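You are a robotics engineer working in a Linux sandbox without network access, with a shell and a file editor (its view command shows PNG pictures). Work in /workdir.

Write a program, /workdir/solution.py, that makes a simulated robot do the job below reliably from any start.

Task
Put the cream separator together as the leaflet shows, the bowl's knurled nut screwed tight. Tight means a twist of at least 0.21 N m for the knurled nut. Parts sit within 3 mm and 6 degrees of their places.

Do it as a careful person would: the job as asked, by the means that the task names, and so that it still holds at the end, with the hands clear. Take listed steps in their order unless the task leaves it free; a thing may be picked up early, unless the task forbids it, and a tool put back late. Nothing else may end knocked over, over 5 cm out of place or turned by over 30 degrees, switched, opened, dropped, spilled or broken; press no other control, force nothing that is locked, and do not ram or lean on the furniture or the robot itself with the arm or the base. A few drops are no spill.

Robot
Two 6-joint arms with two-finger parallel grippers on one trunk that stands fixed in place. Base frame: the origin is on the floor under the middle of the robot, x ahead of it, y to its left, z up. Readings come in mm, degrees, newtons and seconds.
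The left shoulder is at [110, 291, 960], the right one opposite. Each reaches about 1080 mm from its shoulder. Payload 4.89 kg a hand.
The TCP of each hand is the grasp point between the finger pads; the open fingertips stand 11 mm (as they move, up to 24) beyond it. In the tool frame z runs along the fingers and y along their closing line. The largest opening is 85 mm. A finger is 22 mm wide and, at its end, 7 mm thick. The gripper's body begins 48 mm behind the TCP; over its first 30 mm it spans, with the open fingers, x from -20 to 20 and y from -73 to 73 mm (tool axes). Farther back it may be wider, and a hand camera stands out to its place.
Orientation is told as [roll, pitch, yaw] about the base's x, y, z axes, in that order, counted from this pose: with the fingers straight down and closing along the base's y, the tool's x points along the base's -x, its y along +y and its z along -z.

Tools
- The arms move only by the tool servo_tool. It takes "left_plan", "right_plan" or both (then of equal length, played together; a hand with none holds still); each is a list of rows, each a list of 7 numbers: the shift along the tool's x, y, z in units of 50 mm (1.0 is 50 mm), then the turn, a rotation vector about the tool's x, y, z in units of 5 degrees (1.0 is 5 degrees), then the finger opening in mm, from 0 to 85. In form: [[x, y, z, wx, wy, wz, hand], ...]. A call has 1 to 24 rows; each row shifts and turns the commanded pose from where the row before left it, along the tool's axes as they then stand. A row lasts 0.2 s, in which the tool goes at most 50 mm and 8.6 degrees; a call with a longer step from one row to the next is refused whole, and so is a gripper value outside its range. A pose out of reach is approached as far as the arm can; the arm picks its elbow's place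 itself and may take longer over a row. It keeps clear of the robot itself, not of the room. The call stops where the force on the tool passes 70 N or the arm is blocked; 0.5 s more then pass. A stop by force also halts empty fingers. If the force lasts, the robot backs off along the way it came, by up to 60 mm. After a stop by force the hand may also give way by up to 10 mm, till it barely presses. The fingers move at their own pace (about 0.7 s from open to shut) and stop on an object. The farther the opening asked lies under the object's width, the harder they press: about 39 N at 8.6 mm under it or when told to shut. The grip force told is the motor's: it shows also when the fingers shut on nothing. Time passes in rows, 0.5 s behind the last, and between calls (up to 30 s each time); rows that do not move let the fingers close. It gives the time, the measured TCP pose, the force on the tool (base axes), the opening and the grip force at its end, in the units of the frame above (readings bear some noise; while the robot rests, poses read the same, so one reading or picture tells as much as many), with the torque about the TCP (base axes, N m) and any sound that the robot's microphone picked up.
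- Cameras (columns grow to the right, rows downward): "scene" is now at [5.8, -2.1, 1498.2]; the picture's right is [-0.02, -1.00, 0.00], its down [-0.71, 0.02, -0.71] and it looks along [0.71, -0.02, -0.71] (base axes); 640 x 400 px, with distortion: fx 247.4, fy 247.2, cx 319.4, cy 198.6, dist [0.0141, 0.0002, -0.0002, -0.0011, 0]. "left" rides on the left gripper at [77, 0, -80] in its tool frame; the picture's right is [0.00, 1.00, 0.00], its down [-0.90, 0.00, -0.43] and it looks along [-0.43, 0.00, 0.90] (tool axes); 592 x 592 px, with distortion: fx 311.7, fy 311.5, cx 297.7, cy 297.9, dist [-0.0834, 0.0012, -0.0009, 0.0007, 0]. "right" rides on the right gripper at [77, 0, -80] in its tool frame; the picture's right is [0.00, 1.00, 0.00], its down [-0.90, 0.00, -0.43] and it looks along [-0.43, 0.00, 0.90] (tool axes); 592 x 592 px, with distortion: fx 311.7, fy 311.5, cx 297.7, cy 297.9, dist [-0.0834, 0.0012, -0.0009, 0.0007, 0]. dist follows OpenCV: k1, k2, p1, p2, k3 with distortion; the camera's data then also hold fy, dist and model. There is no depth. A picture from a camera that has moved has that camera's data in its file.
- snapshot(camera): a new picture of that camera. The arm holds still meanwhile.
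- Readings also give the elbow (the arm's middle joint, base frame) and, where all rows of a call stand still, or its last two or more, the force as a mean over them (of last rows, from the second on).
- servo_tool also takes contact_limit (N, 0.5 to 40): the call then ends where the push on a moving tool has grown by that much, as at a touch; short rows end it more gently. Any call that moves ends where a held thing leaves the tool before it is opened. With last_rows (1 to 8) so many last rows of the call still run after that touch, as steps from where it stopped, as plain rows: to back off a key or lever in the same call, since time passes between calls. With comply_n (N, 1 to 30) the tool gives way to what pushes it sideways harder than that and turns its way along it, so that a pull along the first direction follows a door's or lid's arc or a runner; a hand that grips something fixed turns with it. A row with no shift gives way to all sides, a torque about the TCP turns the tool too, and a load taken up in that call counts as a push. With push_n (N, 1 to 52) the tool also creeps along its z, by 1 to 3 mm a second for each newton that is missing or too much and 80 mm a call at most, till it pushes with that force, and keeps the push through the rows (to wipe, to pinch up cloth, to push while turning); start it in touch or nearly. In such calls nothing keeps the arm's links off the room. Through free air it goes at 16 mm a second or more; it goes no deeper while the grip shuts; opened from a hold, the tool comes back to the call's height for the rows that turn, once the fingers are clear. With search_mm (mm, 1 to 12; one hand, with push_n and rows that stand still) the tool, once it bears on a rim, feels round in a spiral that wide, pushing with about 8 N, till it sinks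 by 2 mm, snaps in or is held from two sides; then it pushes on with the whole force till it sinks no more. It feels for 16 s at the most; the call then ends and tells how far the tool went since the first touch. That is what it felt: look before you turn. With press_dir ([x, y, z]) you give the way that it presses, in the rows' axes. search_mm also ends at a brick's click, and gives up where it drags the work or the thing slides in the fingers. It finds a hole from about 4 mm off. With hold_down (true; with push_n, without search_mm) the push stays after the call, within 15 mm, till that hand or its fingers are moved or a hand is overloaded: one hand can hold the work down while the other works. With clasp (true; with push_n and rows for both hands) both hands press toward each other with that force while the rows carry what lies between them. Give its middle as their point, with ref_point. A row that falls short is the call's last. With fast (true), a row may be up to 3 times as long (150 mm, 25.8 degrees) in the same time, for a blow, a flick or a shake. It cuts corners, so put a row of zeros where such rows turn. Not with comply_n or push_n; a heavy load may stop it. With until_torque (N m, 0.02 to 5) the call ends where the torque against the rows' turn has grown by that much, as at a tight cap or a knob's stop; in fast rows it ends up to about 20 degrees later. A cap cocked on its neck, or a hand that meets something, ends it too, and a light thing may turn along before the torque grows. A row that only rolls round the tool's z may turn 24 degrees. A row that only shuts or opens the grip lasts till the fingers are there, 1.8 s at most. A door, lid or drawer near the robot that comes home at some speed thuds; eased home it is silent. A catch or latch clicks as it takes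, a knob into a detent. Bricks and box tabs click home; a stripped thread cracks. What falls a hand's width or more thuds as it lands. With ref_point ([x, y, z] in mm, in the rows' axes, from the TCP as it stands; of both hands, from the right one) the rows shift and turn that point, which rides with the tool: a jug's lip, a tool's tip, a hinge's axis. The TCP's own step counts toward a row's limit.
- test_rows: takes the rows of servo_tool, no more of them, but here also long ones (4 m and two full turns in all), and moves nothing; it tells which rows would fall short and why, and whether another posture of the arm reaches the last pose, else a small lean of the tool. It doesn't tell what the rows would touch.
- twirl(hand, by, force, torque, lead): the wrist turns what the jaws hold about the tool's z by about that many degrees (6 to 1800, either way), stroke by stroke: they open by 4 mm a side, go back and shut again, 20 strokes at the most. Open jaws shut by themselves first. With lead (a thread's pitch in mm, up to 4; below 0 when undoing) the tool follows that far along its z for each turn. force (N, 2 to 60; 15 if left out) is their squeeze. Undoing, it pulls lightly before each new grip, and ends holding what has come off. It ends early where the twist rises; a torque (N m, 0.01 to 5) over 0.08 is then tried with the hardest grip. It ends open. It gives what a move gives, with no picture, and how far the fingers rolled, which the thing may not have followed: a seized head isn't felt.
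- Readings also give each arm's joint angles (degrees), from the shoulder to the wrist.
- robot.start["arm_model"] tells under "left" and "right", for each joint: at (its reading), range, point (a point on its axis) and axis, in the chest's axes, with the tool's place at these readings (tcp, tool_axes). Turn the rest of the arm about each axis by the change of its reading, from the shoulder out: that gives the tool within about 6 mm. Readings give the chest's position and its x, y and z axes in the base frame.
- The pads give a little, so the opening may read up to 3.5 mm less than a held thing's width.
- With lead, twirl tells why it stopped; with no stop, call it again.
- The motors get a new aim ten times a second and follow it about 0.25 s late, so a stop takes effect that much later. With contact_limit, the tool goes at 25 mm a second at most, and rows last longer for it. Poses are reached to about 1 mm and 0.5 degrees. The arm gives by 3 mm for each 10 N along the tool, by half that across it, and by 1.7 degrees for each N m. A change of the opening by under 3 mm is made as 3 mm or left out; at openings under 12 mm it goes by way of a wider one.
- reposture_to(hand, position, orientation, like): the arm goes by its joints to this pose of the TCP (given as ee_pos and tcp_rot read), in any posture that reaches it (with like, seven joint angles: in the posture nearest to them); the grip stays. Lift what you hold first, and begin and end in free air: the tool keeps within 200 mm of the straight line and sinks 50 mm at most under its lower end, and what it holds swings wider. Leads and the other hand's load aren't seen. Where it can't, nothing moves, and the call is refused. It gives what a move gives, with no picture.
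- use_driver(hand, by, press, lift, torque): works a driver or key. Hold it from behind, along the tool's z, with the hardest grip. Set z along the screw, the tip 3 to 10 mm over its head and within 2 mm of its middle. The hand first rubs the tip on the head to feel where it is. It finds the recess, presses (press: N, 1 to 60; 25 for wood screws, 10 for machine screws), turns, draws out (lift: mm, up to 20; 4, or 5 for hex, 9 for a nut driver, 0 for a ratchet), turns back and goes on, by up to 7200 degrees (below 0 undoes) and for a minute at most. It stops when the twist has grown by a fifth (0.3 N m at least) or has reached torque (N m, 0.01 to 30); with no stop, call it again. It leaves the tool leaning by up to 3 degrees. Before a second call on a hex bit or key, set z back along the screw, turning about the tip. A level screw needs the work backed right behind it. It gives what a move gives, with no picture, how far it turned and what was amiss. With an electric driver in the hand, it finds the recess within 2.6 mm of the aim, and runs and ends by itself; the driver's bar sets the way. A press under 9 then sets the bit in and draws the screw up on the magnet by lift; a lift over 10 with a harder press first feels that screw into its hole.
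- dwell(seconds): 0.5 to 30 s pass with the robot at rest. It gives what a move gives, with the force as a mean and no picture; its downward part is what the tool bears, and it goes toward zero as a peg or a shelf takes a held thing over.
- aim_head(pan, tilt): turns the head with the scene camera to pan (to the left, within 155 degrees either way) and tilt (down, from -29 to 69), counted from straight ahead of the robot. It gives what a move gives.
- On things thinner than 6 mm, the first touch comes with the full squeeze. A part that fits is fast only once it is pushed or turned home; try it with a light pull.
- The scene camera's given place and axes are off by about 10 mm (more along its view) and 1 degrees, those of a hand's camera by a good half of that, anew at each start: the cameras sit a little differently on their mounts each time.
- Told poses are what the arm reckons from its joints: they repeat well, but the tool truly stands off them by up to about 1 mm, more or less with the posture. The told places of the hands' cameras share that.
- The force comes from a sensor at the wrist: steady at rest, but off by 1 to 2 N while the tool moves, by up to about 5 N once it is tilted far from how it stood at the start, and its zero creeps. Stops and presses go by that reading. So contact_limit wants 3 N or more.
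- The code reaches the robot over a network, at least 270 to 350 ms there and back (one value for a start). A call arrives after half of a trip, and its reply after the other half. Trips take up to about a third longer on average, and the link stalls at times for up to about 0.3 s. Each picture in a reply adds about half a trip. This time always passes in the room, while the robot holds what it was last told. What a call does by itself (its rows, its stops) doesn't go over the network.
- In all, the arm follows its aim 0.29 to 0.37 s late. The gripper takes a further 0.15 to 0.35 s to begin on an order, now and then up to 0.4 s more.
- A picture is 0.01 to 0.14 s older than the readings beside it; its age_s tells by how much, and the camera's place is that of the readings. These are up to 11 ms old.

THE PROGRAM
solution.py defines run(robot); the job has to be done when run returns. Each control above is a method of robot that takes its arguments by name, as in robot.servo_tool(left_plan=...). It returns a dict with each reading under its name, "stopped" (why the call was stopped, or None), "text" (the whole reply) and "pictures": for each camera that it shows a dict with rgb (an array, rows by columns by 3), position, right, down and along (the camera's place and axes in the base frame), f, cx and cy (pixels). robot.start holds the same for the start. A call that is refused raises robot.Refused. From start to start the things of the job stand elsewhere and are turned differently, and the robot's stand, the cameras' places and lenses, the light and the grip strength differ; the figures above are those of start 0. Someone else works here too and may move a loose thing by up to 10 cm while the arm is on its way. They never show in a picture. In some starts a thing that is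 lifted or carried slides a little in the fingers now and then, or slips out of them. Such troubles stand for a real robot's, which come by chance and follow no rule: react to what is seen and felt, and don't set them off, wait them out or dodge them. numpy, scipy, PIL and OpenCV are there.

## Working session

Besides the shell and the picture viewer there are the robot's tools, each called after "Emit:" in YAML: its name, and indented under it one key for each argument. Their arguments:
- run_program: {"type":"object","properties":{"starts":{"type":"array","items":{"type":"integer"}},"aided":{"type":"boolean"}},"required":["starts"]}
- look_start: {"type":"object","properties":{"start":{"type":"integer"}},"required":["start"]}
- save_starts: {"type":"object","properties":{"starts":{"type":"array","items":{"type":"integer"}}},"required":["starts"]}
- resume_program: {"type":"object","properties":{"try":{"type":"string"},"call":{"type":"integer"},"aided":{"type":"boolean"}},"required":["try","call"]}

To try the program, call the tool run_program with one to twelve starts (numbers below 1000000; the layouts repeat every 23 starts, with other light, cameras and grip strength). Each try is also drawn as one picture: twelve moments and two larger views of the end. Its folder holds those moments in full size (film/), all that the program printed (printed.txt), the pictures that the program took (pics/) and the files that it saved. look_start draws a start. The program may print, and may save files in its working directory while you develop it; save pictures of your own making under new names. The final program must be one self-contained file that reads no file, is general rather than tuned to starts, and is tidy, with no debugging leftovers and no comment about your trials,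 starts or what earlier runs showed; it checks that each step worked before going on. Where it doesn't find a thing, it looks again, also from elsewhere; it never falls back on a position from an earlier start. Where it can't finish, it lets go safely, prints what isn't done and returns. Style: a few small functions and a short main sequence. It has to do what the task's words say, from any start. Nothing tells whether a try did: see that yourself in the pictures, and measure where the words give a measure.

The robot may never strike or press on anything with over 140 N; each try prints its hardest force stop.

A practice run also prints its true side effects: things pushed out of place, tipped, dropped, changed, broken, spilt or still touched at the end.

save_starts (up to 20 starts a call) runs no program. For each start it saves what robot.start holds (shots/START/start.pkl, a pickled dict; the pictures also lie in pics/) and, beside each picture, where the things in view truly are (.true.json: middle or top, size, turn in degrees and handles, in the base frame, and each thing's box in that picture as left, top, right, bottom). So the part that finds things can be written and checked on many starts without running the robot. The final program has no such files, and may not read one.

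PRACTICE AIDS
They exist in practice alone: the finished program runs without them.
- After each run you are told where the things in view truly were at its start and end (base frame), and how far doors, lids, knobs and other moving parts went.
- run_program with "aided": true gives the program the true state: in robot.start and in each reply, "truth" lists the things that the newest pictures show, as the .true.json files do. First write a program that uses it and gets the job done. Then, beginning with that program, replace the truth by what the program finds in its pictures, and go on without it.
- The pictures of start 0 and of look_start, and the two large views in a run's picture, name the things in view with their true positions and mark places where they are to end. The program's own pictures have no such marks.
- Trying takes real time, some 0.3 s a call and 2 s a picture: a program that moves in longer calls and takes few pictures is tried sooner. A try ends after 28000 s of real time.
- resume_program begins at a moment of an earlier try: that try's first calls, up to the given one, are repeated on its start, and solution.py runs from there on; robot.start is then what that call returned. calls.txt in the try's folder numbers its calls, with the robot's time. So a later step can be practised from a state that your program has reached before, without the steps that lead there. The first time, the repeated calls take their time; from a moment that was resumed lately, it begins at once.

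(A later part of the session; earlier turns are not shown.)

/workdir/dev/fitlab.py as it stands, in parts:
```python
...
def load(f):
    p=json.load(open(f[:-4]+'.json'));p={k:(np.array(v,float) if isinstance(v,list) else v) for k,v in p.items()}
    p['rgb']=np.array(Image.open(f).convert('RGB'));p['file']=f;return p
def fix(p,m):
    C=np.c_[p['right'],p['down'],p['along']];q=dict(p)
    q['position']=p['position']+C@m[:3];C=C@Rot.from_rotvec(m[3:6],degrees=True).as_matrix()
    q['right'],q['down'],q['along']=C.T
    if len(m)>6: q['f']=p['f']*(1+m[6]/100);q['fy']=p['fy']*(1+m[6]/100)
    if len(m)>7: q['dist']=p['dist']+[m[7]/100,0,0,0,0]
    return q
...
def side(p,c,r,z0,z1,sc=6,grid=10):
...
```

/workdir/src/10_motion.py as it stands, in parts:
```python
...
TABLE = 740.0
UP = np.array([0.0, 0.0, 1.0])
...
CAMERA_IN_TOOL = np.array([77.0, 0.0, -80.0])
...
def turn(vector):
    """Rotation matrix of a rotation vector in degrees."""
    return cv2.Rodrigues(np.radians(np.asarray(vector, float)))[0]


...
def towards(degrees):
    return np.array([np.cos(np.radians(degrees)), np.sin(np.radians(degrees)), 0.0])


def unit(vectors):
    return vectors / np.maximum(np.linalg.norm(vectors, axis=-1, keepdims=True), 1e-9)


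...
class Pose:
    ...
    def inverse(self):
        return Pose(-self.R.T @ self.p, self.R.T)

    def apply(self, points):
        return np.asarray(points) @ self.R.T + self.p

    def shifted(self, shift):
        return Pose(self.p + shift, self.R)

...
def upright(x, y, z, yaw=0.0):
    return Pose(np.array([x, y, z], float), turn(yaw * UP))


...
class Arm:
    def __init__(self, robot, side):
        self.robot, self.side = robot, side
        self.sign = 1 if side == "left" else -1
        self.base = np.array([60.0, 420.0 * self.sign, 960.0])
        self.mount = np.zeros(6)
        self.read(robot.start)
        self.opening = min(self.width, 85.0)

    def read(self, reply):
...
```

```bash
cd /workdir
cat > src/20_shapes.py <<'E'


# ---------------------------------------------------------------- the parts

GREEN, GREY, WOOD, GOLD, BLUE, RED, BLACK = range(7)
TINTS = np.array([[0, 0], [0.24, 0.12], [0.52, -0.35], [0.55, -0.9], [-0.25, 0.65], [1.1, 0.05]], np.float32)


def circle(radius, z, count):
    angles = np.arange(count) * 2 * np.pi / count
    return np.c_[radius * np.cos(angles), radius * np.sin(angles), np.full(count, z)]


class Shape:
    """A turned part: its section as (radius, height) corners, and which of them show as edges."""

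    def __init__(self, name, section, edges, colour, patches, rest=TABLE):
        self.name, self.colour, self.rest = name, colour, rest
        self.section = np.array(section, float)
        self.radius, self.height = self.section.max(0)
        self.solid = np.zeros((int(self.height * 4) + 2, int(self.radius * 4) + 2), np.uint8)
        cv2.fillPoly(self.solid, [np.round(self.section * 4).astype(np.int32)], 1)
        self.points = np.vstack([circle(r, z, int(np.clip(2 * r, 24, 90))) for r, z in self.section[edges]])
        self.tangents = unit(np.cross(UP, self.points))
        self.patches = np.vstack([circle(r, z, 12) for r, z in patches])

    def hides(self, points, eye):
        """Which of these points the part itself hides from the eye (all in its own frame)."""
        depths = np.arange(1.5, 2 * self.radius + self.height, 1.0)
        marks = points[:, None] + unit(eye - points)[:, None] * depths[:, None]
        column = np.round(np.hypot(marks[..., 0], marks[..., 1]) * 4).astype(int)
        row = np.round(marks[..., 2] * 4).astype(int)
        rows, columns = self.solid.shape
        inside = (row >= 0) & (row < rows) & (column < columns)
        return (inside & (self.solid[row.clip(0, rows - 1), column.clip(0, columns - 1)] > 0)).any(1)


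HOUSING = Shape("housing", [(0, 0), (88, 0), (88, 15), (67, 77), (56, 77), (56, 81.2), (52, 85.5), (11, 85.5),
                            (11, 93), (5, 93), (5, 110), (0, 115)], [3, 5, 6, 8], RED, [(62, 77)])
BASE = Shape("bowl base", [(0, 0), (34, 0), (34, 10), (28, 10), (28, 11.7), (11.8, 29.4), (8.8, 29.4), (8.8, 80),
                           (5.2, 83), (0, 83)], [2, 4, 5, 8], GREY, [(20, 21), (31, 10)])
SEAL = Shape("rubber seal", [(30, 2), (32, 0), (34, 2), (32, 4)], [0, 2], BLACK, [(32, 3.5)], TABLE + 24)
DISC = Shape("cone disc", [(26, 0), (28, 0), (28, 2), (13.7, 16.7), (9.6, 17.5), (9.6, 14.5)], [2, 3, 4],
             GREY, [(21, 9)], TABLE + 22)
TOP_DISC = Shape("necked top disc", [(26, 0), (28, 0), (28, 1.7), (12.5, 17.5), (12.5, 33), (9.7, 33), (9.7, 15)],
                 [2, 3, 4, 5], GOLD, [(21, 9)], TABLE + 22)
HOOD = Shape("bowl hood", [(30, 0), (34, 0), (34, 22.3), (17, 39.6), (17, 57), (9.4, 57), (9.4, 38), (30, 20)],
             [2, 3, 4, 5], GREY, [(25, 31), (13, 57)])
NUT = Shape("knurled nut", [(9, 0), (15.8, 0), (15.8, 11.3), (9, 12.3)], [1, 2, 3], GOLD, [(12.5, 12)])
SKIM = Shape("skim milk spout", [(58.5, 0), (62, 0), (62, 62), (58.5, 62), (58.5, 36), (23.5, 74), (23.5, 71),
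                                 (58.5, 30)], [1, 2, 3, 5], GREY, [(35, 62), (60, 62)])
CREAM = Shape("cream spout", [(58.5, 0), (62, 0), (62, 50), (58.5, 50), (58.5, 12), (23, 31), (20.4, 31), (58.5, 6)],
              [2, 3, 6], GOLD, [(35, 25), (60, 50)])
CHAMBER = Shape("float chamber", [(0, 0), (56, 0), (56, 4), (62, 4), (62, 7.5), (29.5, 11), (29.5, 47), (26.5, 47),
                                  (26.5, 11), (0, 11)], [4, 5, 6, 7], GREY, [(45, 10), (28, 47)])
FLOAT = Shape("float", [(0, 0), (23, 0), (23, 12), (20.7, 15.7), (6.3, 16), (6.3, 30), (5.3, 32), (0, 32)],
              [2, 3, 6], BLUE, [(15, 16)])
TANK = Shape("milk tank", [(0, 0), (25, 0), (25, 12), (40, 16), (79.5, 42), (87.5, 101), (90.5, 101), (90.5, 103),
                           (84.5, 103), (76.5, 43.6), (38.3, 19), (0, 19)], [7, 8, 9, 10], GREY,
             [(57, 31), (87.5, 103)])
E
cat > src/30_vision.py <<'E'


# ---------------------------------------------------------------- seeing

def fingertip(opening):
    """How far the fingertips stand beyond the TCP at this opening."""
    return np.sqrt(57.15 ** 2 - (opening / 2 - 5.5) ** 2) - 32.85


def mount_pose(mount):
    return Pose(mount[:3], turn(mount[3:]))


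class View:
    """A picture of a hand's camera, with colours told relative to the table's green."""

    def __init__(self, picture, arm):
        self.arm, self.tool, self.opening = arm, arm.pose, arm.width
        self.told = Pose(np.array(picture["position"], float),
                         np.array([picture[k] for k in ("right", "down", "along")], float).T)
        self.focal = np.array([picture["f"], picture["fy"]])
        self.centre = np.array([picture["cx"], picture["cy"]])
        self.dist = np.array(picture["dist"], float)
        self.size = np.array(picture["rgb"].shape[1::-1])
        smooth = cv2.GaussianBlur(picture["rgb"].astype(np.float32), (0, 0), 0.8) + 4
        self.tint = np.log(smooth[..., [0, 2]] / smooth[..., 1:2])
        if arm.green is None:
            table = (self.tint < -0.04).all(2) & (smooth[..., 1] > 40)
            arm.green = np.median(self.tint[table], 0), np.median(smooth[table, 1])
        self.tint -= arm.green[0]
        self.labels = ((self.tint[:, :, None] - TINTS) ** 2).sum(3).argmin(2).astype(np.uint8)
        self.labels[smooth.max(2) < 0.42 * arm.green[1]] = BLACK
        self.image = 20 * np.sqrt(smooth * (95 / arm.green[1]))
        gx, gy = (cv2.Sobel(self.image, -1, *order, scale=1 / 8) for order in ((1, 0), (0, 1)))
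        field = np.dstack([(gx * gx - gy * gy).sum(2), 2 * (gx * gy).sum(2)])
        self.field = cv2.GaussianBlur(field / (np.linalg.norm(field, axis=2, keepdims=True) + 25), (0, 0), 0.8)

    @property
    def eye(self):
        return self.told @ mount_pose(self.arm.mount)

    def project(self, points, eye=None):
        local = (eye or self.eye).inverse().apply(points)
        flat = (local[..., :2] / np.maximum(local[..., 2:], 1.0)).clip(-1.6, 1.6)
        x, y = flat[..., 0], flat[..., 1]
        k1, k2, p1, p2, k3 = self.dist
        r2 = x * x + y * y
        gain = 1 + r2 * (k1 + r2 * (k2 + r2 * k3))
        return self.centre + self.focal * np.stack([x * gain + 2 * p1 * x * y + p2 * (r2 + 2 * x * x),
                                                    y * gain + 2 * p2 * x * y + p1 * (r2 + 2 * y * y)], -1)

    def on_plane(self, pixels, z):
        matrix = np.array([[self.focal[0], 0, self.centre[0]], [0, self.focal[1], self.centre[1]], [0, 0, 1]])
        flat = cv2.undistortPoints(np.array(pixels, float).reshape(-1, 1, 2), matrix, self.dist)[:, 0]
        rays = np.c_[flat, np.ones(len(flat))] @ self.eye.R.T
        return self.eye.p + rays * (z - self.eye.p[2]) / np.minimum(rays[:, 2:], -1e-3)

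    def at(self, image, pixels):
        spots = np.round(pixels).astype(int).clip(0, self.size - 1)
        return image[spots[..., 1], spots[..., 0]]

    def shows(self, points):
        """Which points lie in the picture and not behind the gripper."""
        pixels = self.project(points)
        seen = ((pixels > 4) & (pixels < self.size - 5)).all(-1)
        eye, local = (self.tool.inverse().apply(p) for p in (self.eye.p, points))
        half, tip = self.opening / 2, fingertip(self.opening) + 1
        for low, high in (((-13, half - 1, -30), (13, half + 14, tip)), ((-13, -half - 14, -30), (13, 1 - half, tip)),
                          ((-20, -75, -150), (20, 75, -24))):
            with np.errstate(divide="ignore", invalid="ignore"):
                a, b = (low - eye) / (local - eye), (high - eye) / (local - eye)
            enter, leave = np.minimum(a, b).max(-1), np.maximum(a, b).min(-1)
            seen &= ~((enter < leave) & (enter < 1) & (leave > 0))
        return seen

    def normals(self, points, tangents):
        pixels = self.project(points)
        along = unit(self.project(points + 0.2 * tangents) - pixels)
        return pixels, np.stack([along[..., 1], -along[..., 0]], -1)

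    def edges(self, pixels, normals, window):
        """Offset along each normal to the best edge within the window, and that edge's strength."""
        offsets = np.arange(-np.ceil(window) - 1, np.ceil(window) + 1.1, 0.5)
        across = normals[:, ::-1] * [-1, 1]
        lines = [((pixels + k * across)[:, None] + offsets[:, None] * normals[:, None]).astype(np.float32)
                 for k in (-1.5, 0, 1.5)]
        profile = sum(cv2.remap(self.image, line, None, cv2.INTER_CUBIC) for line in lines) / 3
        slope = np.linalg.norm(profile[:, 2:] - profile[:, :-2], axis=2)
        before, here, after, offsets = slope[:, :-2], slope[:, 1:-1], slope[:, 2:], offsets[2:-2]
        peaks = here * (here >= before) * (here >= after)
        best = np.arange(len(pixels)), (np.sqrt(peaks) * np.exp(-(offsets / window) ** 2)).argmax(1)
        bend = np.minimum(before[best] - 2 * here[best] + after[best], -1e-6)
        return offsets[best[1]] + (0.25 * (before[best] - after[best]) / bend).clip(-0.5, 0.5), peaks[best]


def visible(view, shape, pose, points, screens=()):
    """Which of a part's own points show; screens are other (shape, pose) pairs in the way."""
    world = pose.apply(points)
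    seen = view.shows(world)
    for other, place in ((shape, pose), *screens):
        local, eye = (place.inverse().apply(p) for p in (world, view.eye.p))
        if other is not shape or place is not pose:
            ahead = np.linalg.norm(local, axis=1, keepdims=True) - other.radius - other.height / 2
            local = local + unit(eye - local) * np.maximum(ahead, 0)
        seen &= ~other.hides(local, eye)
    return seen


@dataclass
class Trace:
    """Edges in a view that go with points of a part."""
    view: View
    points: np.ndarray
    pixels: np.ndarray
    normals: np.ndarray
    weights: np.ndarray

    def errors(self, pose, eye=None):
        return ((self.view.project(pose.apply(self.points), eye) - self.pixels) * self.normals).sum(1)


def trace(view, shape, pose, window, screens=()):
    seen = visible(view, shape, pose, shape.points, screens)
    if seen.sum() < 15:
        return None
    pixels, normals = view.normals(pose.apply(shape.points[seen]), shape.tangents[seen] @ pose.R.T)
    offsets, strength = view.edges(pixels, normals, window)
    return Trace(view, shape.points[seen], pixels + offsets[:, None] * normals, normals,
                 ((strength - 2.5) / 8).clip(0, 1))


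@dataclass
class Sighting:
    pose: Pose
    match: float
    colour: float
    share: float

    @property
    def worth(self):
        return self.match * min(self.colour / 0.7, 1) * min(self.share / 0.6, 1)


def fit(view, shape, start, slack=(5, 5, 0.01, 0.01, 0.01), screens=(), windows=(4, 2.5, 1.5, 1.5)):
    """Fits a part's edges to the picture; slack is how far it may be off in x, y, z and its two tilts."""
    def posed(change):
        return start @ Pose(change[:3], turn([*change[3:], 0]))

    change = np.zeros(5)
    for window in windows:
        found = trace(view, shape, posed(change), window, screens)
        if found is None:
            return Sighting(start, 0, 0, 0)
        for _ in range(2):
            errors = found.errors(posed(change))
            slopes = np.stack([(found.errors(posed(change + d)) - errors) * 100 for d in np.eye(5) / 100], 1)
            weights = found.weights / (1 + (3 * errors / window) ** 2)
            prior = np.diag(1 / np.square(slack))
            change -= np.linalg.solve(slopes.T * weights @ slopes + prior, slopes.T * weights @ errors + prior @ change)
    pose = posed(change)
    hits = (np.abs(found.errors(pose)) < 0.9) * np.minimum(2 * found.weights, 1)
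    patches = shape.patches[visible(view, shape, pose, shape.patches, screens)]
    colours = view.at(view.labels, view.project(pose.apply(patches))) == shape.colour
    bare = ~shape.hides(shape.points, pose.inverse().apply(view.eye.p))
    return Sighting(pose, hits.mean(), colours.sum() / max(len(colours), 4), len(hits) / max(bare.sum(), 1))


def edge_scores(view, shape, axes, places):
    """How well the picture's edges run along the part's, for many places at once."""
    points, tangents = shape.points[::2] @ axes.T, shape.tangents[::2] @ axes.T
    pixels, normals = view.normals(places[:, None] + points, tangents)
    field = view.at(view.field, pixels)
    nx, ny = normals[..., 0], normals[..., 1]
    return (field[..., 0] * (nx * nx - ny * ny) + field[..., 1] * 2 * nx * ny).mean(1)


def search(view, shape, centre, span, foot=None, most=6):
    """Sightings of an upright part within span mm of a place, the best first."""
    foot = shape.rest if foot is None else foot
    step = max(1.8 * (view.eye.p[2] - foot - shape.height / 2) / view.focal[0], 1.0)
    offsets = np.arange(-span, span + step, step)
    places = np.stack(np.meshgrid(centre[0] + offsets, centre[1] + offsets, [foot]), -1).reshape(-1, 3)
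    for patches, share in ((shape.patches[:12:4], 0.3), (shape.patches, 0.5)):
        pixels = view.project(places[:, None] + patches)
        inside = ((pixels > 0) & (pixels < view.size)).all(-1)
        near = cv2.dilate((view.labels == shape.colour).astype(np.uint8), np.ones((3, 3)))
        places = places[(view.at(near, pixels) * inside).mean(1) > share]
    places = places[view.shows(places + shape.height * UP)]
    if not len(places):
        return []
    scores = np.concatenate([edge_scores(view, shape, np.eye(3), chunk)
                             for chunk in np.array_split(places, len(places) // 2000 + 1)])
    sightings = []
    while len(sightings) < most and scores.max() > 0.08:
        best = places[scores.argmax()]
        sightings.append(fit(view, shape, upright(*best)))
        scores[np.linalg.norm(places - best, axis=1) < 0.7 * shape.radius] = 0
    return sorted(sightings, key=lambda sighting: -sighting.worth)
E
sed -i 's/        self.mount = np.zeros(6)/        self.mount, self.green = np.zeros(6), None/' src/10_motion.py
cat > dev/off.py <<'E'
import sys,glob,json,re,time,pickle,os
import numpy as np
from PIL import Image
np.set_printoptions(precision=2,suppress=True,linewidth=200)
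for f in sorted(glob.glob('/workdir/src/*.py')): exec(compile(open(f).read(),f,'exec'))
class FakeRobot:
    start={s+k:v for s in('left','right') for k,v in{'_tcp_rot':[0,0,0],'_ee_pos':[500,0,1000],'_force':[0,0,0],'_moment':[0,0,0],'_grip_width':85}.items()}
NOM=Pose(CAMERA_IN_TOOL,np.array([[0,1,0],[-.9026,0,-.4305],[-.4305,0,.9026]]).T)
def loadpic(f):
    p=json.load(open(f[:-4]+'.json'));p['rgb']=np.array(Image.open(f).convert('RGB'));return p
def mkview(f,arm,width=85):
    p=loadpic(f);arm.pose=Pose(np.array(p['position']),np.array([p[k] for k in('right','down','along')]).T)@NOM.inverse();arm.width=width
    v=View(p,arm);v.file=f;v.rgb=p['rgb'];return v
def files(run,side): return sorted([f for f in glob.glob(f'/workdir/runs/{run}/pics/*_{side}.png') if '/000_' not in f],key=lambda f:int(f.split('/')[-1].split('_')[0]))
def truth(s):
    T={}
    for t in json.load(open(f'/workdir/shots/{s%23}/pics/000_scene.true.json'))['things']:
        c=np.array(t['centre']);a=t['yaw']
        if 'spout' in t['name']: c=c-40*towards(a+(180 if 'skim' in t['name'] else 0))
        T.setdefault(t['name'],[]).append(c)
    return T
E
cat > dev/t_search.py <<'E'
from off import *
SH=[HOUSING,BASE,SEAL,DISC,TOP_DISC,HOOD,NUT,SKIM,CREAM,CHAMBER,FLOAT,TANK]
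res={s.name:([],[]) for s in SH};t0=time.time()
for st in(1,6,7,16,17):
    T=truth(st)
    for side in('left','right'):
        arm=Arm(FakeRobot,side)
        for f in files(f'007_start{st}',side)[:3]:
            v=mkview(f,arm)
            for sh in SH:
                for s in search(v,sh,v.eye.p+[200,0,0],420,most=9 if sh is DISC else 4):
                    if sh.name in T: good=min(np.linalg.norm((c-s.pose.p)[:2]) for c in T[sh.name])<16
                    else: good=s.worth>.55
                    res[sh.name][not good].append((round(s.worth,2),st,*s.pose.p[:2].round().astype(int).tolist()))
print(time.time()-t0)
for k,(g,b) in res.items():
    print(k,len(g),'good',np.percentile([x[0] for x in g],[0,10,25,50,100]),'bad',[tuple(map(float,x)) for x in sorted(b)[::-1][:3]])
print(sorted([tuple(map(float,x[1:])) for x in res['knurled nut'][0]]))
E
cd dev; python3 t_search.py
```

```text
159.95573139190674
housing 10 good [0.6  0.64 0.7  0.75 0.83] bad [(0.49000000953674316, 17.0, 794.0, 48.0), (0.4699999988079071, 17.0, 793.0, 47.0), (0.4300000071525574, 6.0, 757.0, 4.0)]
bowl base 7 good [0.56 0.58 0.61 0.81 0.9 ] bad [(0.7099999785423279, 16.0, 729.0, -549.0), (0.6100000143051147, 7.0, 851.0, -469.0), (0.5799999833106995, 1.0, 644.0, -322.0)]
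rubber seal 2 good [0.45 0.49 0.54 0.63 0.81] bad [(0.41999998688697815, 17.0, 405.0, 293.0), (0.41999998688697815, 1.0, 399.0, 297.0), (0.41, 7.0, 394.0, 326.0)]
cone disc 100 good [0.26 0.61 0.67 0.72 0.92] bad [(0.7799999713897705, 17.0, 761.0, 424.0), (0.699999988079071, 1.0, 641.0, -324.0), (0.6899999976158142, 16.0, 711.0, -544.0)]
necked top disc 21 good [0.17 0.44 0.62 0.71 0.92] bad [(0.55, 17.0, 984.0, -51.0), (0.51, 17.0, 977.0, -57.0), (0.49000000953674316, 7.0, 896.0, -85.0)]
bowl hood 9 good [0.66 0.71 0.75 0.77 0.98] bad [(0.800000011920929, 6.0, 969.0, 482.0), (0.5199999809265137, 6.0, 995.0, 14.0), (0.47999998927116394, 1.0, 639.0, -324.0)]
knurled nut 21 good [0.55 0.56 0.59 0.74 0.96] bad [(0.55, 6.0, 920.0, -46.0), (0.5400000214576721, 16.0, 983.0, -31.0), (0.53, 1.0, 954.0, -55.0)]
skim milk spout 19 good [0.54 0.57 0.66 0.8  0.88] bad [(0.41999998688697815, 16.0, 821.0, -25.0), (0.41999998688697815, 7.0, 820.0, 23.0), (0.41, 17.0, 812.0, 37.0)]
cream spout 12 good [0.3  0.43 0.54 0.64 0.85] bad [(0.32, 1.0, 938.0, -156.0), (0.28, 6.0, 840.0, -248.0), (0.25, 7.0, 894.0, -178.0)]
float chamber 13 good [0.5  0.55 0.62 0.72 0.85] bad [(0.46000000834465027, 17.0, 778.0, -186.0), (0.44999998807907104, 6.0, 686.0, -149.0), (0.4399999976158142, 6.0, 662.0, -194.0)]
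float 33 good [0.16 0.24 0.27 0.56 0.92] bad [(0.43, 1.0, 1011.0, 40.0), (0.41, 1.0, 1009.0, 34.0), (0.4099999964237213, 1.0, 1003.0, 3.0)]
milk tank 7 good [0.36 0.4  0.45 0.65 0.78] bad [(0.92, 6.0, 883.0, -483.0), (0.37, 17.0, 1050.0, 307.0), (0.3100000023841858, 17.0, 1066.0, 383.0)]
[(1.0, 805.0, 262.0), (1.0, 817.0, 303.0), (1.0, 824.0, 312.0), (1.0, 953.0, 106.0), (1.0, 953.0, 106.0), (6.0, 858.0, 136.0), (6.0, 860.0, 119.0), (6.0, 884.0, 114.0), (6.0, 931.0, -41.0), (6.0, 933.0, -36.0), (6.0, 936.0, -50.0), (7.0, 887.0, 252.0), (7.0, 958.0, 370.0), (7.0, 962.0, 372.0), (7.0, 965.0, 373.0), (16.0, 984.0, -31.0), (16.0, 992.0, -29.0), (16.0, 995.0, -24.0), (17.0, 875.0, -22.0), (17.0, 875.0, -20.0), (17.0, 877.0, -23.0)]
```

```bash
cd /workdir; python3 - <<'E'
s=open('src/30_vision.py').read()
s=s.replace("""    hits = (np.abs(found.errors(pose)) < 0.9) * np.minimum(2 * found.weights, 1)
""","""    aligned = alignment(view.at(view.crisp, found.pixels), found.normals) > 0.75
    hits = (np.abs(found.errors(pose)) < 0.9) * aligned * np.minimum(2 * found.weights, 1)
""")
s=s.replace("""        self.field = cv2.GaussianBlur(field / (np.linalg.norm(field, axis=2, keepdims=True) + 25), (0, 0), 0.8)
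""","""        self.field = cv2.GaussianBlur(field / (np.linalg.norm(field, axis=2, keepdims=True) + 25), (0, 0), 0.8)
        self.crisp = unit(self.field)
""")
s=s.replace("""    field = view.at(view.field, pixels)
    nx, ny = normals[..., 0], normals[..., 1]
    return (field[..., 0] * (nx * nx - ny * ny) + field[..., 1] * 2 * nx * ny).mean(1)
""","""    return alignment(view.at(view.field, pixels), normals).mean(1)
""")
s=s.replace("""class View:""",'''def alignment(field, normals):
    """1 where an edge of the picture has this normal, -1 where it runs across."""
    nx, ny = normals[..., 0], normals[..., 1]
    return field[..., 0] * (nx * nx - ny * ny) + field[..., 1] * 2 * nx * ny


class View:''')
s=s.replace("""        self.labels = ((self.tint[:, :, None] - TINTS) ** 2).sum(3).argmin(2).astype(np.uint8)
        self.labels[smooth.max(2) < 0.42 * arm.green[1]] = BLACK
""","""        labels = ((self.tint[:, :, None] - TINTS) ** 2).sum(3).argmin(2)
        light = smooth.max(2)
        around = cv2.morphologyEx(light, cv2.MORPH_CLOSE, np.ones((21, 21)))
        self.masks = [labels == colour for colour in range(len(TINTS))]
        self.masks.append(light < np.minimum(0.62 * around, 0.75 * arm.green[1]))
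""")
s=s.replace("view.at(view.labels, view.project(pose.apply(patches))) == shape.colour","view.at(view.masks[shape.colour], view.project(pose.apply(patches)))")
a=s.index("def search(")
s=s[:a]+'''def search(view, shape, centre, span, foot=None, most=4, allowed=None):
    """Sightings of an upright part within span mm of a place, the best first."""
    foot = shape.rest if foot is None else foot
    step = max(2 * (view.eye.p[2] - foot - shape.height / 2) / view.focal[0], 1.0)
    offsets = np.arange(-span, span + step, step)
    places = np.stack(np.meshgrid(centre[0] + offsets, centre[1] + offsets, [foot]), -1).reshape(-1, 3)
    near = np.pad(cv2.dilate(view.masks[shape.colour].astype(np.uint8), np.ones((3, 3)))[1:-1, 1:-1], 1)
    for patches, share in ((shape.patches[:12:6], 0.4), (shape.patches[::2], 0.5)):
        places = places[view.at(near, view.project(places[:, None] + patches)).mean(1) > share]
    places = places[view.shows(places + shape.height * UP)]
    if allowed:
        places = places[allowed(places)]
    if not len(places):
        return []
    scores = np.concatenate([edge_scores(view, shape, np.eye(3), chunk)
                             for chunk in np.array_split(places, len(places) // 2000 + 1)])
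    sightings = []
    while len(sightings) < most and scores.max() > 0.1:
        best = places[scores.argmax()]
        sightings.append(fit(view, shape, upright(*best), (5, 5, 1, 0.01, 0.01)))
        scores[np.linalg.norm(places - best, axis=1) < 0.7 * shape.radius] = 0
    return sorted(sightings, key=lambda sighting: -sighting.worth)


def calibrate(arm, sightings):
    """Finds how the camera sits on its mount from (view, shape, pose, key); one key is one standing part."""
    keys = list({key: pose.p.copy() for _, _, pose, key in sightings}.items())
    index = {key: i for i, (key, _) in enumerate(keys)}
    values = np.r_[arm.mount, np.ravel([place[:2] for _, place in keys])]

    def standing(values, shape, key):
        return upright(*values[6 + 2 * index[key]:8 + 2 * index[key]], shape.rest)

    def residuals(values):
        errors = [t.errors(standing(values, shape, key), t.view.told @ mount_pose(values[:6])) * t.weights
                  for t, shape, key in traces if t]
        return np.concatenate(errors + [values[:6] / [4, 4, 5, 0.4, 0.4, 0.4]])

    traces = [(trace(view, shape, pose, 2), shape, key) for view, shape, pose, key in sightings]
    for loss in ("soft_l1", "cauchy"):
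        solution = least_squares(residuals, values, loss=loss, f_scale=0.5, x_scale="jac", max_nfev=25)
        values = solution.x
        arm.mount = values[:6]
        traces = [(trace(view, shape, standing(values, shape, key), 1.5), shape, key)
                  for view, shape, _, key in sightings]
    return np.median(np.abs(solution.fun)), values[6:8]
'''
open('src/30_vision.py','w').write(s)
E
cat > dev/t_cal.py <<'E'
from off import *
for st in(1,6,7,16,17):
    T=truth(st);offs=np.array([[float(x) for x in m.split()] for m in re.findall(r'\[([^\]]*)\]',open(f'/workdir/runs/007_start{st}/printed.txt').read().strip().split('\n')[2])])
    for side in('left','right'):
      for mode in(0,1):
        arm=Arm(FakeRobot,side);V=[mkview(f,arm) for f in files(f'007_start{st}',side)[:7]]
        O=offs[:7] if side=='left' else offs[8:]
        if mode:
            for v,o in zip(V,O): v.told=v.told.shifted(v.tool.R@(CAMERA_IN_TOOL-o))
        t0=time.time();h=search(V[2],HOUSING,[780,0],250)[0]
        S=[];w=[]
        for v in V[2:]:
            s=search(v,HOUSING,h.pose.p,25,most=1)[0];s=fit(v,HOUSING,s.pose,(5,5,5,.5,.5));S.append((v,HOUSING,s.pose,0));w.append(s.worth)
        r,H=calibrate(arm,S);m1=arm.mount.copy();E=[]
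        for v in V:
            for sh in(DISC,TOP_DISC,CHAMBER,SKIM,BASE,HOOD,TANK):
                for i,c in enumerate(T[sh.name]):
                    s=fit(v,sh,upright(c[0],c[1],sh.rest))
                    if s.worth>.6:S.append((v,sh,s.pose,(sh.name,i)));E.append((s.pose.p-c)[:2])
        r2,H2=calibrate(arm,S)
        print(st,side[0],mode,'w',round(min(w),2),'res %.3f %.3f'%(r,r2),m1,arm.mount,H2,'err',np.mean(E,0),np.std(E,0),'%.0fs'%(time.time()-t0))
E
cd dev; python3 t_cal.py
```

```text
1 l 0 w 0.69 res 0.330 0.264 [-8.01  2.25  2.35 -0.34  0.16 -0.18] [-10.16   3.55   2.74  -0.06   0.18  -0.02] [747.79 102.66] err [-0.81 -0.26] [0.6  0.46] 2s
1 l 1 w 0.69 res 0.321 0.280 [-8.46  1.76  2.92 -0.45  0.26  0.  ] [-10.98   3.92   2.95  -0.09   0.19   0.07] [747.99 101.36] err [0.15 0.14] [0.43 0.64] 3s
1 r 0 w 0.8 res 0.288 0.253 [ 4.6  -4.65  2.33 -0.53  0.44 -0.22] [ 5.13 -5.02  2.93 -0.52  0.34 -0.2 ] [750.16  97.9 ] err [-0.17 -0.68] [0.38 0.53] 2s
1 r 1 w 0.8 res 0.282 0.267 [ 5.4  -4.05  2.17 -0.38  0.2  -0.06] [ 5.2  -4.72  2.69 -0.47  0.3  -0.18] [750.37  99.06] err [ 0.31 -0.27] [0.68 0.6 ] 2s
6 l 0 w 0.14 res 0.103 0.000 [-7.46 -4.35  3.59  0.06  3.08 -3.85] [ -8.76 -12.32   5.13  -1.15   4.5   -6.08] [756.76   1.26] err nan nan 1s
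6 l 1 w 0.16 res 0.108 0.220 [  0.41 -11.56   1.89  -1.39   0.33  -0.27] [  3.89 -15.23   5.62  -1.1    0.09  -0.22] [755.    -3.84] err [ 1.1  -0.15] [1.72 2.23] 2s
6 r 0 w 0.39 res 0.492 0.160 [-12.29   0.35  -1.94   1.16   1.58  -1.11] [-24.67  -1.51  -2.14   1.82   3.04  -1.64] [746.68   0.54] err [ 4.87 -2.32] [0. 0.] 1s
6 r 1 w 0.41 res 0.508 0.060 [-11.7    0.58  -2.12   1.19   1.43  -1.16] [-20.37   2.81  -3.32   2.98   1.86  -0.36] [747.32   0.02] err nan nan 1s
7 l 0 w 0.79 res 0.249 0.245 [-0.65  3.84 -1.55  0.53  0.52  0.21] [-0.33  3.58 -1.54  0.46  0.38  0.68] [799.57  49.79] err [-1.4 -0.7] [1.74 0.84] 2s
7 l 1 w 0.79 res 0.238 0.242 [-0.18  2.97 -1.05  0.31  0.34  0.82] [-0.28  3.44 -1.14  0.43  0.36  0.7 ] [800.07  49.9 ] err [ 0.34 -0.24] [0.56 0.39] 2s
7 r 0 w 0.71 res 0.338 0.342 [-2.05  0.55 -1.94  0.35  0.37  0.02] [-1.81  0.7  -1.53  0.42  0.32  0.14] [800.2   48.85] err [ 0.04 -1.13] [0.8  0.46] 1s
7 r 1 w 0.71 res 0.361 0.342 [-1.77  1.08 -1.89  0.46  0.27  0.07] [-1.7   1.07 -1.61  0.47  0.25  0.14] [800.03  49.45] err [ 0.05 -0.85] [0.51 0.46] 1s
16 l 0 w 0.44 res 0.328 0.280 [ 0.68 -1.27 -4.29 -0.63  0.29  0.71] [ 1.23 -0.59 -4.38 -0.46  0.2   0.58] [799.35 -50.1 ] err [-0.24 -0.31] [0.46 0.58] 2s
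16 l 1 w 0.45 res 0.353 0.303 [ 0.12 -1.44 -4.   -0.67  0.42  0.61] [ 0.85 -0.61 -4.08 -0.47  0.26  0.59] [799.54 -49.89] err [-0.15  0.3 ] [0.39 0.6 ] 2s
16 r 0 w 0.75 res 0.307 0.282 [ 0.13 -2.03 -1.2   0.01 -0.33 -0.16] [ 0.   -2.25 -0.75 -0.03 -0.27 -0.43] [800.94 -50.62] err [ 1.69 -0.68] [0.97 0.68] 2s
16 r 1 w 0.74 res 0.306 0.275 [-0.28 -2.5  -1.25 -0.13 -0.19 -0.54] [-0.14 -2.27 -0.89 -0.05 -0.24 -0.45] [800.43 -50.33] err [0.49 0.15] [0.45 0.48] 2s
17 l 0 w 0.23 res 0.296 0.116 [ 5.34  0.67  1.15 -0.84  0.27  1.37] [ 9.66  0.76  3.15 -1.83  0.78  2.45] [799.87  54.27] err [4.23 1.02] [1.8  2.01] 1s
17 l 1 w 0.37 res 0.468 0.163 [ 3.89  8.5  -1.23  0.69  0.3   0.22] [ 8.8  13.21 -4.88  0.21  0.28  0.48] [799.62  51.01] err [ 1.29 -1.44] [1.82 1.88] 2s
17 r 0 w 0.43 res 0.404 0.102 [-2.72  9.5   1.68  0.34  0.98 -0.7 ] [-1.38 16.39  2.69 -0.03  1.16 -2.48] [798.56  52.36] err [-1.55  0.57] [2.42 1.16] 1s
17 r 1 w 0.42 res 0.386 0.139 [-2.48  9.44  1.41  0.29  0.88 -0.74] [ 2.21 16.99  0.7   0.11 -0.37  0.02] [798.68  49.42] err [-1.46  0.54] [2.42 2.85] 1s
numpy/_core/fromnumeric.py:3860: RuntimeWarning: Mean of empty slice.
  return _methods._mean(a, axis=axis, dtype=dtype,
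numpy/_core/_methods.py:144: RuntimeWarning: invalid value encountered in scalar divide
  ret = ret.dtype.type(ret / rcount)
numpy/_core/_methods.py:222: RuntimeWarning: Degrees of freedom <= 0 for slice
  ret = _var(a, axis=axis, dtype=dtype, out=out, ddof=ddof,
numpy/_core/_methods.py:180: RuntimeWarning: invalid value encountered in divide
  arrmean = um.true_divide(arrmean, div, out=arrmean,
numpy/_core/_methods.py:214: RuntimeWarning: invalid value encountered in scalar divide
  ret = ret.dtype.type(ret / rcount)
```

```bash
cd /workdir
cat >> dev/off.py <<'E'
def overlay(v,items,sc=2,pad=14):
    im=cv2.resize(v.rgb,None,fx=sc,fy=sc,interpolation=cv2.INTER_CUBIC);im=(255*(im/255)**.7).astype(np.uint8);U=[]
    for sh,pose in items:
        P=sh.points[visible(v,sh,pose,sh.points)];uv=v.project(pose.apply(P));U.append(v.project(pose.apply(sh.points)))
        for u in uv: cv2.circle(im,tuple(int(x) for x in((u+.5)*sc-.5).round()),1,(0,255,255),-1)
    U=np.vstack(U);a=np.clip(U.min(0)-pad,0,560).astype(int)*sc;b=np.clip(U.max(0)+pad,30,592).astype(int)*sc
    return im[a[1]:b[1],a[0]:b[0]][::-1,::-1]
def sheet(ims,out='/workdir/pics/m.png',W=1600):
    x=y=h=0;S=np.zeros((5000,W,3),np.uint8);w=0
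    for im in ims:
        im=im[:,:W]
        if x+im.shape[1]>W: x=0;y+=h;h=0
        S[y:y+im.shape[0],x:x+im.shape[1]]=im;x+=im.shape[1];h=max(h,im.shape[0]);w=max(w,x)
    Image.fromarray(S[:y+h,:w]).save(out)
E
cd dev; python3 - <<'E'
from off import *
I=[]
for st,side in((6,'left'),(17,'left')):
    arm=Arm(FakeRobot,side);V=[mkview(f,arm) for f in files(f'007_start{st}',side)[:7]]
    h=search(V[2],HOUSING,[780,0],250)[0];print(h.pose.p,h.worth)
    for v in V[3:]:
        s=search(v,HOUSING,h.pose.p,25,most=1)[0];s=fit(v,HOUSING,s.pose,(5,5,5,.5,.5));print(s.pose.p,s.match);I.append(overlay(v,[(HOUSING,s.pose)],1+(v is V[3])))
sheet(I,W=1200)
E
```

```text
[750.9   -3.78 746.67] 0.48903492
[756.35  -5.85 741.83] 0.41940156
[757.79  -7.36 743.72] 0.39462087
[751.79  -1.34 740.85] 0.21424203
[762.32   2.   737.07] 0.21592587
[793.63  48.18 741.76] 0.518601
[791.91  49.24 740.34] 0.48552573
[791.76  49.97 737.41] 0.48858464
[798.1   59.5  736.72] 0.3696608
[806.44  50.55 740.18] 0.32733682
```

View /workdir/pics/m.png

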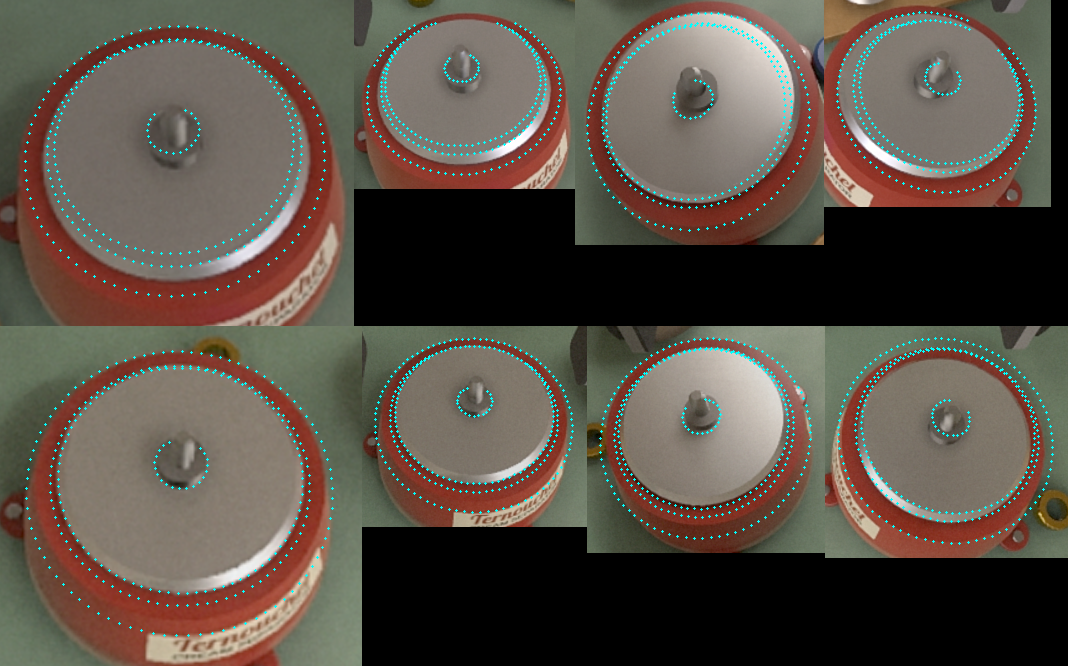

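```bash
cd /workdir; python3 - <<'E'
import json
names=['bowl base','rubber seal','cone disc','necked top disc','bowl hood','skim milk spout','cream spout','float chamber','float','milk tank','tap peg']
seen={}
for s in range(23):
    T={t['name']:t for t in json.load(open(f'shots/{s}/pics/000_scene.true.json'))['things']}
    k=' | '.join(','.join(str(int(v)) for v in T[n]['size']) for n in names)+' z '+' '.join(str(int(T[n]['foot_top_z'][0])) for n in names[1:4])
    seen.setdefault(k,[]).append(s)
for k,v in seen.items(): print(v,k)
E
```

```text
[0, 1, 2, 3, 4, 5, 6, 7, 8, 9, 10, 11, 12, 13, 14, 15, 16, 17, 18, 19, 20, 21, 22] 68,68,83 | 68,68,4 | 56,56,18 | 56,56,33 | 68,68,57 | 204,124,74 | 204,124,50 | 124,124,47 | 46,46,32 | 182,182,103 | 38,14,120 z 764 762 762
```

```bash
cd /workdir/dev; python3 - <<'E'
from off import *
for st,side in((6,'left'),(6,'right'),(17,'left'),(17,'right'),(7,'left')):
    arm=Arm(FakeRobot,side);V=[mkview(f,arm) for f in files(f'007_start{st}',side)[:7]];T=truth(st)
    for v in (V[2],V[3],V[5]):
        out=[]
        for sh,c in((HOUSING,[750,0] if st==6 else [800,50]),(DISC,T['cone disc'][3]),(SKIM,T['skim milk spout'][0])):
            S=[fit(v,sh,s.pose,(5,5,5,.3,.3)) for dz in range(-20,21,5) for s in search(v,sh,c,25,sh.rest+dz,most=1)]
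            if S: s=max(S,key=lambda s:s.match);out.append(f'{sh.name[:5]} {(s.pose.p-[c[0],c[1],sh.rest]).round(1)} {s.match:.2f}')
        print(st,side,*out)
E
```

```text
6 left housi [-0.1 -1.9 10.9] 0.78 cone  [ 2.5 -1.   5.3] 0.73 skim  [-0.6 -0.8 11.9] 0.93
6 left housi [-0.7 -2.6 11.7] 0.83 cone  [ 0.4 -2.1 10.8] 0.80 skim  [-1.3 -1.8 12.5] 0.93
6 left housi [-3.1 -0.3 11.7] 0.85 cone  [-2.3 -0.1 11.8] 0.80
6 right housi [ 7.9  5.8 -6.2] 0.81 cone  [ 5.   4.5 -3.5] 0.61 skim  [10.7  5.2 -5.6] 0.93
6 right housi [ 3.6 10.9 -6.4] 0.81 cone  [ 2.  11.9 -8.3] 0.71 skim  [ 6.5 10.3 -5. ] 0.92
6 right housi [ 9.5 -7.  -6.2] 0.84 cone  [ 7.5 -6.7 -5.1] 0.81
17 left housi [  2.2  -4.9 -11.5] 0.79 cone  [  0.   -6.  -10.3] 0.71 skim  [ 3.2 -4.9 -9.5] 0.89
17 left housi [ -0.6  -5.  -11.8] 0.81 cone  [ -2.4  -5.3 -12. ] 0.80 skim  [  0.1  -5.4 -10.1] 0.91
17 left housi [ -4.5   3.  -12.4] 0.87 cone  [-5.5  1.5 -8.5] 0.79
17 right housi [-4.8  1.3 -7.2] 0.85 cone  [-6.5 -0.1 -3.3] 0.79 skim  [-4.1  1.4 -7.9] 0.91
17 right housi [-2.2 -1.1 -8.7] 0.84 cone  [-4.4 -5.9 -0.7] 0.73 skim  [-1.8 -1.3 -8.5] 0.94
17 right housi [-1.8  3.8 -8.5] 0.83
7 left housi [-0.3 -2.8 -0.6] 0.79 cone  [-2.6 -4.8  0.1] 0.69 skim  [ 2.5 -3.3  2.4] 0.89
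7 left housi [-1.8 -1.8 -1.9] 0.80 cone  [-3.5 -3.  -3.5] 0.81 skim  [ 0.7 -2.4  2.5] 0.91
7 left housi [-1.5  1.6 -2.5] 0.83 cone  [-2.7  0.4 -0.5] 0.69
```

```bash
cd /workdir; python3 - <<'E'
s=open('src/30_vision.py').read()
s=s.replace("""        self.told = Pose(np.array(picture["position"], float),
""","""        self.told = Pose(arm.pose.apply(CAMERA_IN_TOOL),
""")
s=s.replace("[4, 4, 5, 0.4, 0.4, 0.4]","[6, 6, 8, 0.6, 0.6, 0.6]")
open('src/30_vision.py','w').write(s)
E
cat >> dev/off.py <<'E'
def views007(st,side):
    offs=np.array([[float(x) for x in m.split()] for m in re.findall(r'\[([^\]]*)\]',open(f'/workdir/runs/007_start{st}/printed.txt').read().strip().split('\n')[2])])
    arm=Arm(FakeRobot,side);V=[mkview(f,arm) for f in files(f'007_start{st}',side)[:7]]
    for v,o in zip(V,offs[:7] if side=='left' else offs[8:]): d=v.tool.R@(CAMERA_IN_TOOL-o);v.told=v.told.shifted(d);v.tool=v.tool.shifted(d)
    return arm,V
E
cat > dev/t_dims.py <<'E'
from off import *
SH=[HOUSING,BASE,SEAL,DISC,TOP_DISC,HOOD,NUT,SKIM,CREAM,CHAMBER,FLOAT,TANK]
NUTS={0:(911,215),1:(953,106),6:(933,-38),7:(962,375),16:(990,-28),17:(876,-22)}
HS={0:(750,0),1:(750,100),6:(750,0),7:(800,50),16:(800,-50),17:(800,50)}
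sets=[]
for st in(0,1,6,7,16,17):
    T=truth(st);T['housing']=[np.array([*HS[st],0.])];T['knurled nut']=[np.array([*NUTS[st],0.])]
    for side in('left','right'):
        if st:
            arm,V=views007(st,side);S=[]
            for v in V[2:]:
                s=max([fit(v,HOUSING,s.pose,(5,5,5,.3,.3)) for dz in range(-18,19,6) for s in search(v,HOUSING,HS[st],25,TABLE+dz,most=1)],key=lambda s:s.match);S.append((v,HOUSING,s.pose,0))
            calibrate(arm,S)
        else:
            arm=Arm(FakeRobot,side);V=[mkview(f,arm) for f in files('006_start0',side)];arm.mount=np.array([.95,-3.98,-2.5,-.12,.31,.03] if side=='left' else [1.68,4.67,2.63,0,0,-.15])
        S=[]
        for sh in SH:
            for i,c in enumerate(T[sh.name]):
                for v in V:
                    s=fit(v,sh,upright(c[0],c[1],sh.rest),(5,5,1,.01,.01))
                    if s.worth>.55:S.append((v,sh,s.pose,(sh.name,i)))
        r,H=calibrate(arm,S);print(st,side,len(S),'%.3f'%r,arm.mount,H)
        for v in V: v.masks=[m.copy() for m in v.masks];del v.tint
        sets.append((arm,S))
for it in range(2):
  for sh in SH:
    rings=np.unique(np.c_[np.hypot(*sh.points[:,:2].T),sh.points[:,2]].round(3),axis=0);D=[];keys={}
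    for arm,S in sets:
        for v,s,pose,key in S:
            if s is sh:
                pose=fit(v,sh,pose,(2,2,.5,.01,.01),windows=(1.5,)).pose;t=trace(v,sh,pose,1.5)
                if t is None: continue
                k=keys.setdefault((id(arm),key),(len(keys),pose.p[:2]))[0]
                ri=np.linalg.norm(np.c_[np.hypot(*t.points[:,:2].T),t.points[:,2]][:,None]-rings,axis=2).argmin(1);D.append((t,k,ri,unit(t.points*[1,1,0])))
    n=len(rings);x=np.r_[rings.ravel(),np.ravel([p for _,p in keys.values()])]
    def f(x):
        R=x[:2*n].reshape(-1,2);XY=x[2*n:].reshape(-1,2)
        return np.concatenate([((t.view.project(u*R[ri,:1]+np.c_[np.tile(XY[k],(len(ri),1)),R[ri,1]+sh.rest])-t.pixels)*t.normals).sum(1)*t.weights for t,k,ri,u in D]+[(R-rings).ravel()])
    s=least_squares(f,x,loss='cauchy',f_scale=.4,max_nfev=8,x_scale='jac');R=s.x[:2*n].reshape(-1,2)
    ri=np.linalg.norm(np.c_[np.hypot(*sh.points[:,:2].T),sh.points[:,2]][:,None]-rings,axis=2).argmin(1)
    sh.points=unit(sh.points*[1,1,0])*R[ri,:1]+R[ri,1:]*UP
    if it: print(sh.name,len(D),'%.2f'%np.median(abs(s.fun)),R.round(1).tolist())
  if not it:
    for arm,S in sets: calibrate(arm,[(v,s,fit(v,s,p,(2,2,.5,.01,.01),windows=(1.5,)).pose,k) for v,s,p,k in S])
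E
cd dev; time python3 t_dims.py
```

```text
0 left 58 0.340 [25.39 -4.42 -2.59 -0.13  0.3   0.06] [751.06  24.47]
0 right 12 0.284 [ 1.48  4.54  2.6  -0.   -0.14 -0.07] [750.39  -3.59]
1 left 49 0.307 [-7.97  2.2   2.42 -0.36  0.11 -0.03] [749.91 100.02]
1 right 40 0.284 [ 4.95 -4.53  2.54 -0.47  0.32 -0.17] [749.91  99.56]
6 left 63 0.235 [ 2.28 -6.5  10.21 -0.04 -0.03 -0.3 ] [749.71  -0.7 ]
6 right 50 0.284 [-5.83 -7.5  -9.92 -0.17 -0.32  0.53] [749.69  -0.46]
7 left 59 0.258 [-0.31  3.47 -1.06  0.45  0.37  0.69] [800.02  49.9 ]
7 right 37 0.342 [-1.58  1.2  -1.7   0.51  0.22  0.14] [800.03  49.43]
16 left 48 0.331 [ 0.6  -0.88 -4.22 -0.52  0.3   0.6 ] [799.64 -49.91]
16 right 51 0.300 [ 0.03 -2.22 -0.92 -0.04 -0.27 -0.47] [800.43 -50.33]
17 left 47 0.222 [  5.47   3.92 -10.79   0.02  -0.02   0.41] [800.43  50.36]
17 right 30 0.237 [ 2.74  5.61 -6.23 -0.21 -0.54  0.08] [800.21  49.98]
housing 62 0.19 [[10.9, 93.0], [51.9, 85.9], [56.3, 80.7], [66.8, 76.7]]
bowl base 12 0.16 [[4.7, 83.0], [11.5, 29.2], [28.3, 11.2], [34.0, 9.9]]
rubber seal 37 0.25 [[29.6, 2.2], [33.8, 1.3]]
cone disc 223 0.23 [[9.6, 17.4], [12.4, 18.2], [28.2, 1.3]]
necked top disc 48 0.25 [[9.4, 33.1], [12.2, 17.5], [12.6, 32.7], [28.0, 1.5]]
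bowl hood 14 0.15 [[8.7, 57.3], [16.4, 40.3], [17.1, 57.1], [34.1, 22.0]]
knurled nut 12 0.29 [[8.4, 12.8], [15.2, 0.9], [15.7, 11.5]]
skim milk spout 43 0.20 [[23.2, 73.7], [58.5, 62.6], [62.1, 0.0], [62.3, 62.9]]
cream spout 20 0.17 [[19.2, 33.1], [58.4, 49.7], [62.5, 49.9]]
float chamber 17 0.13 [[26.2, 46.4], [29.7, 46.6], [30.0, 10.4], [62.5, 8.9]]
float 45 0.24 [[4.9, 31.8], [20.0, 15.4], [23.0, 11.6]]
milk tank 11 0.12 [[41.0, 17.5], [77.0, 43.4], [84.6, 102.7], [91.1, 102.7]]
real	1m56.620s
user	2m32.726s
sys	0m1.423s
```

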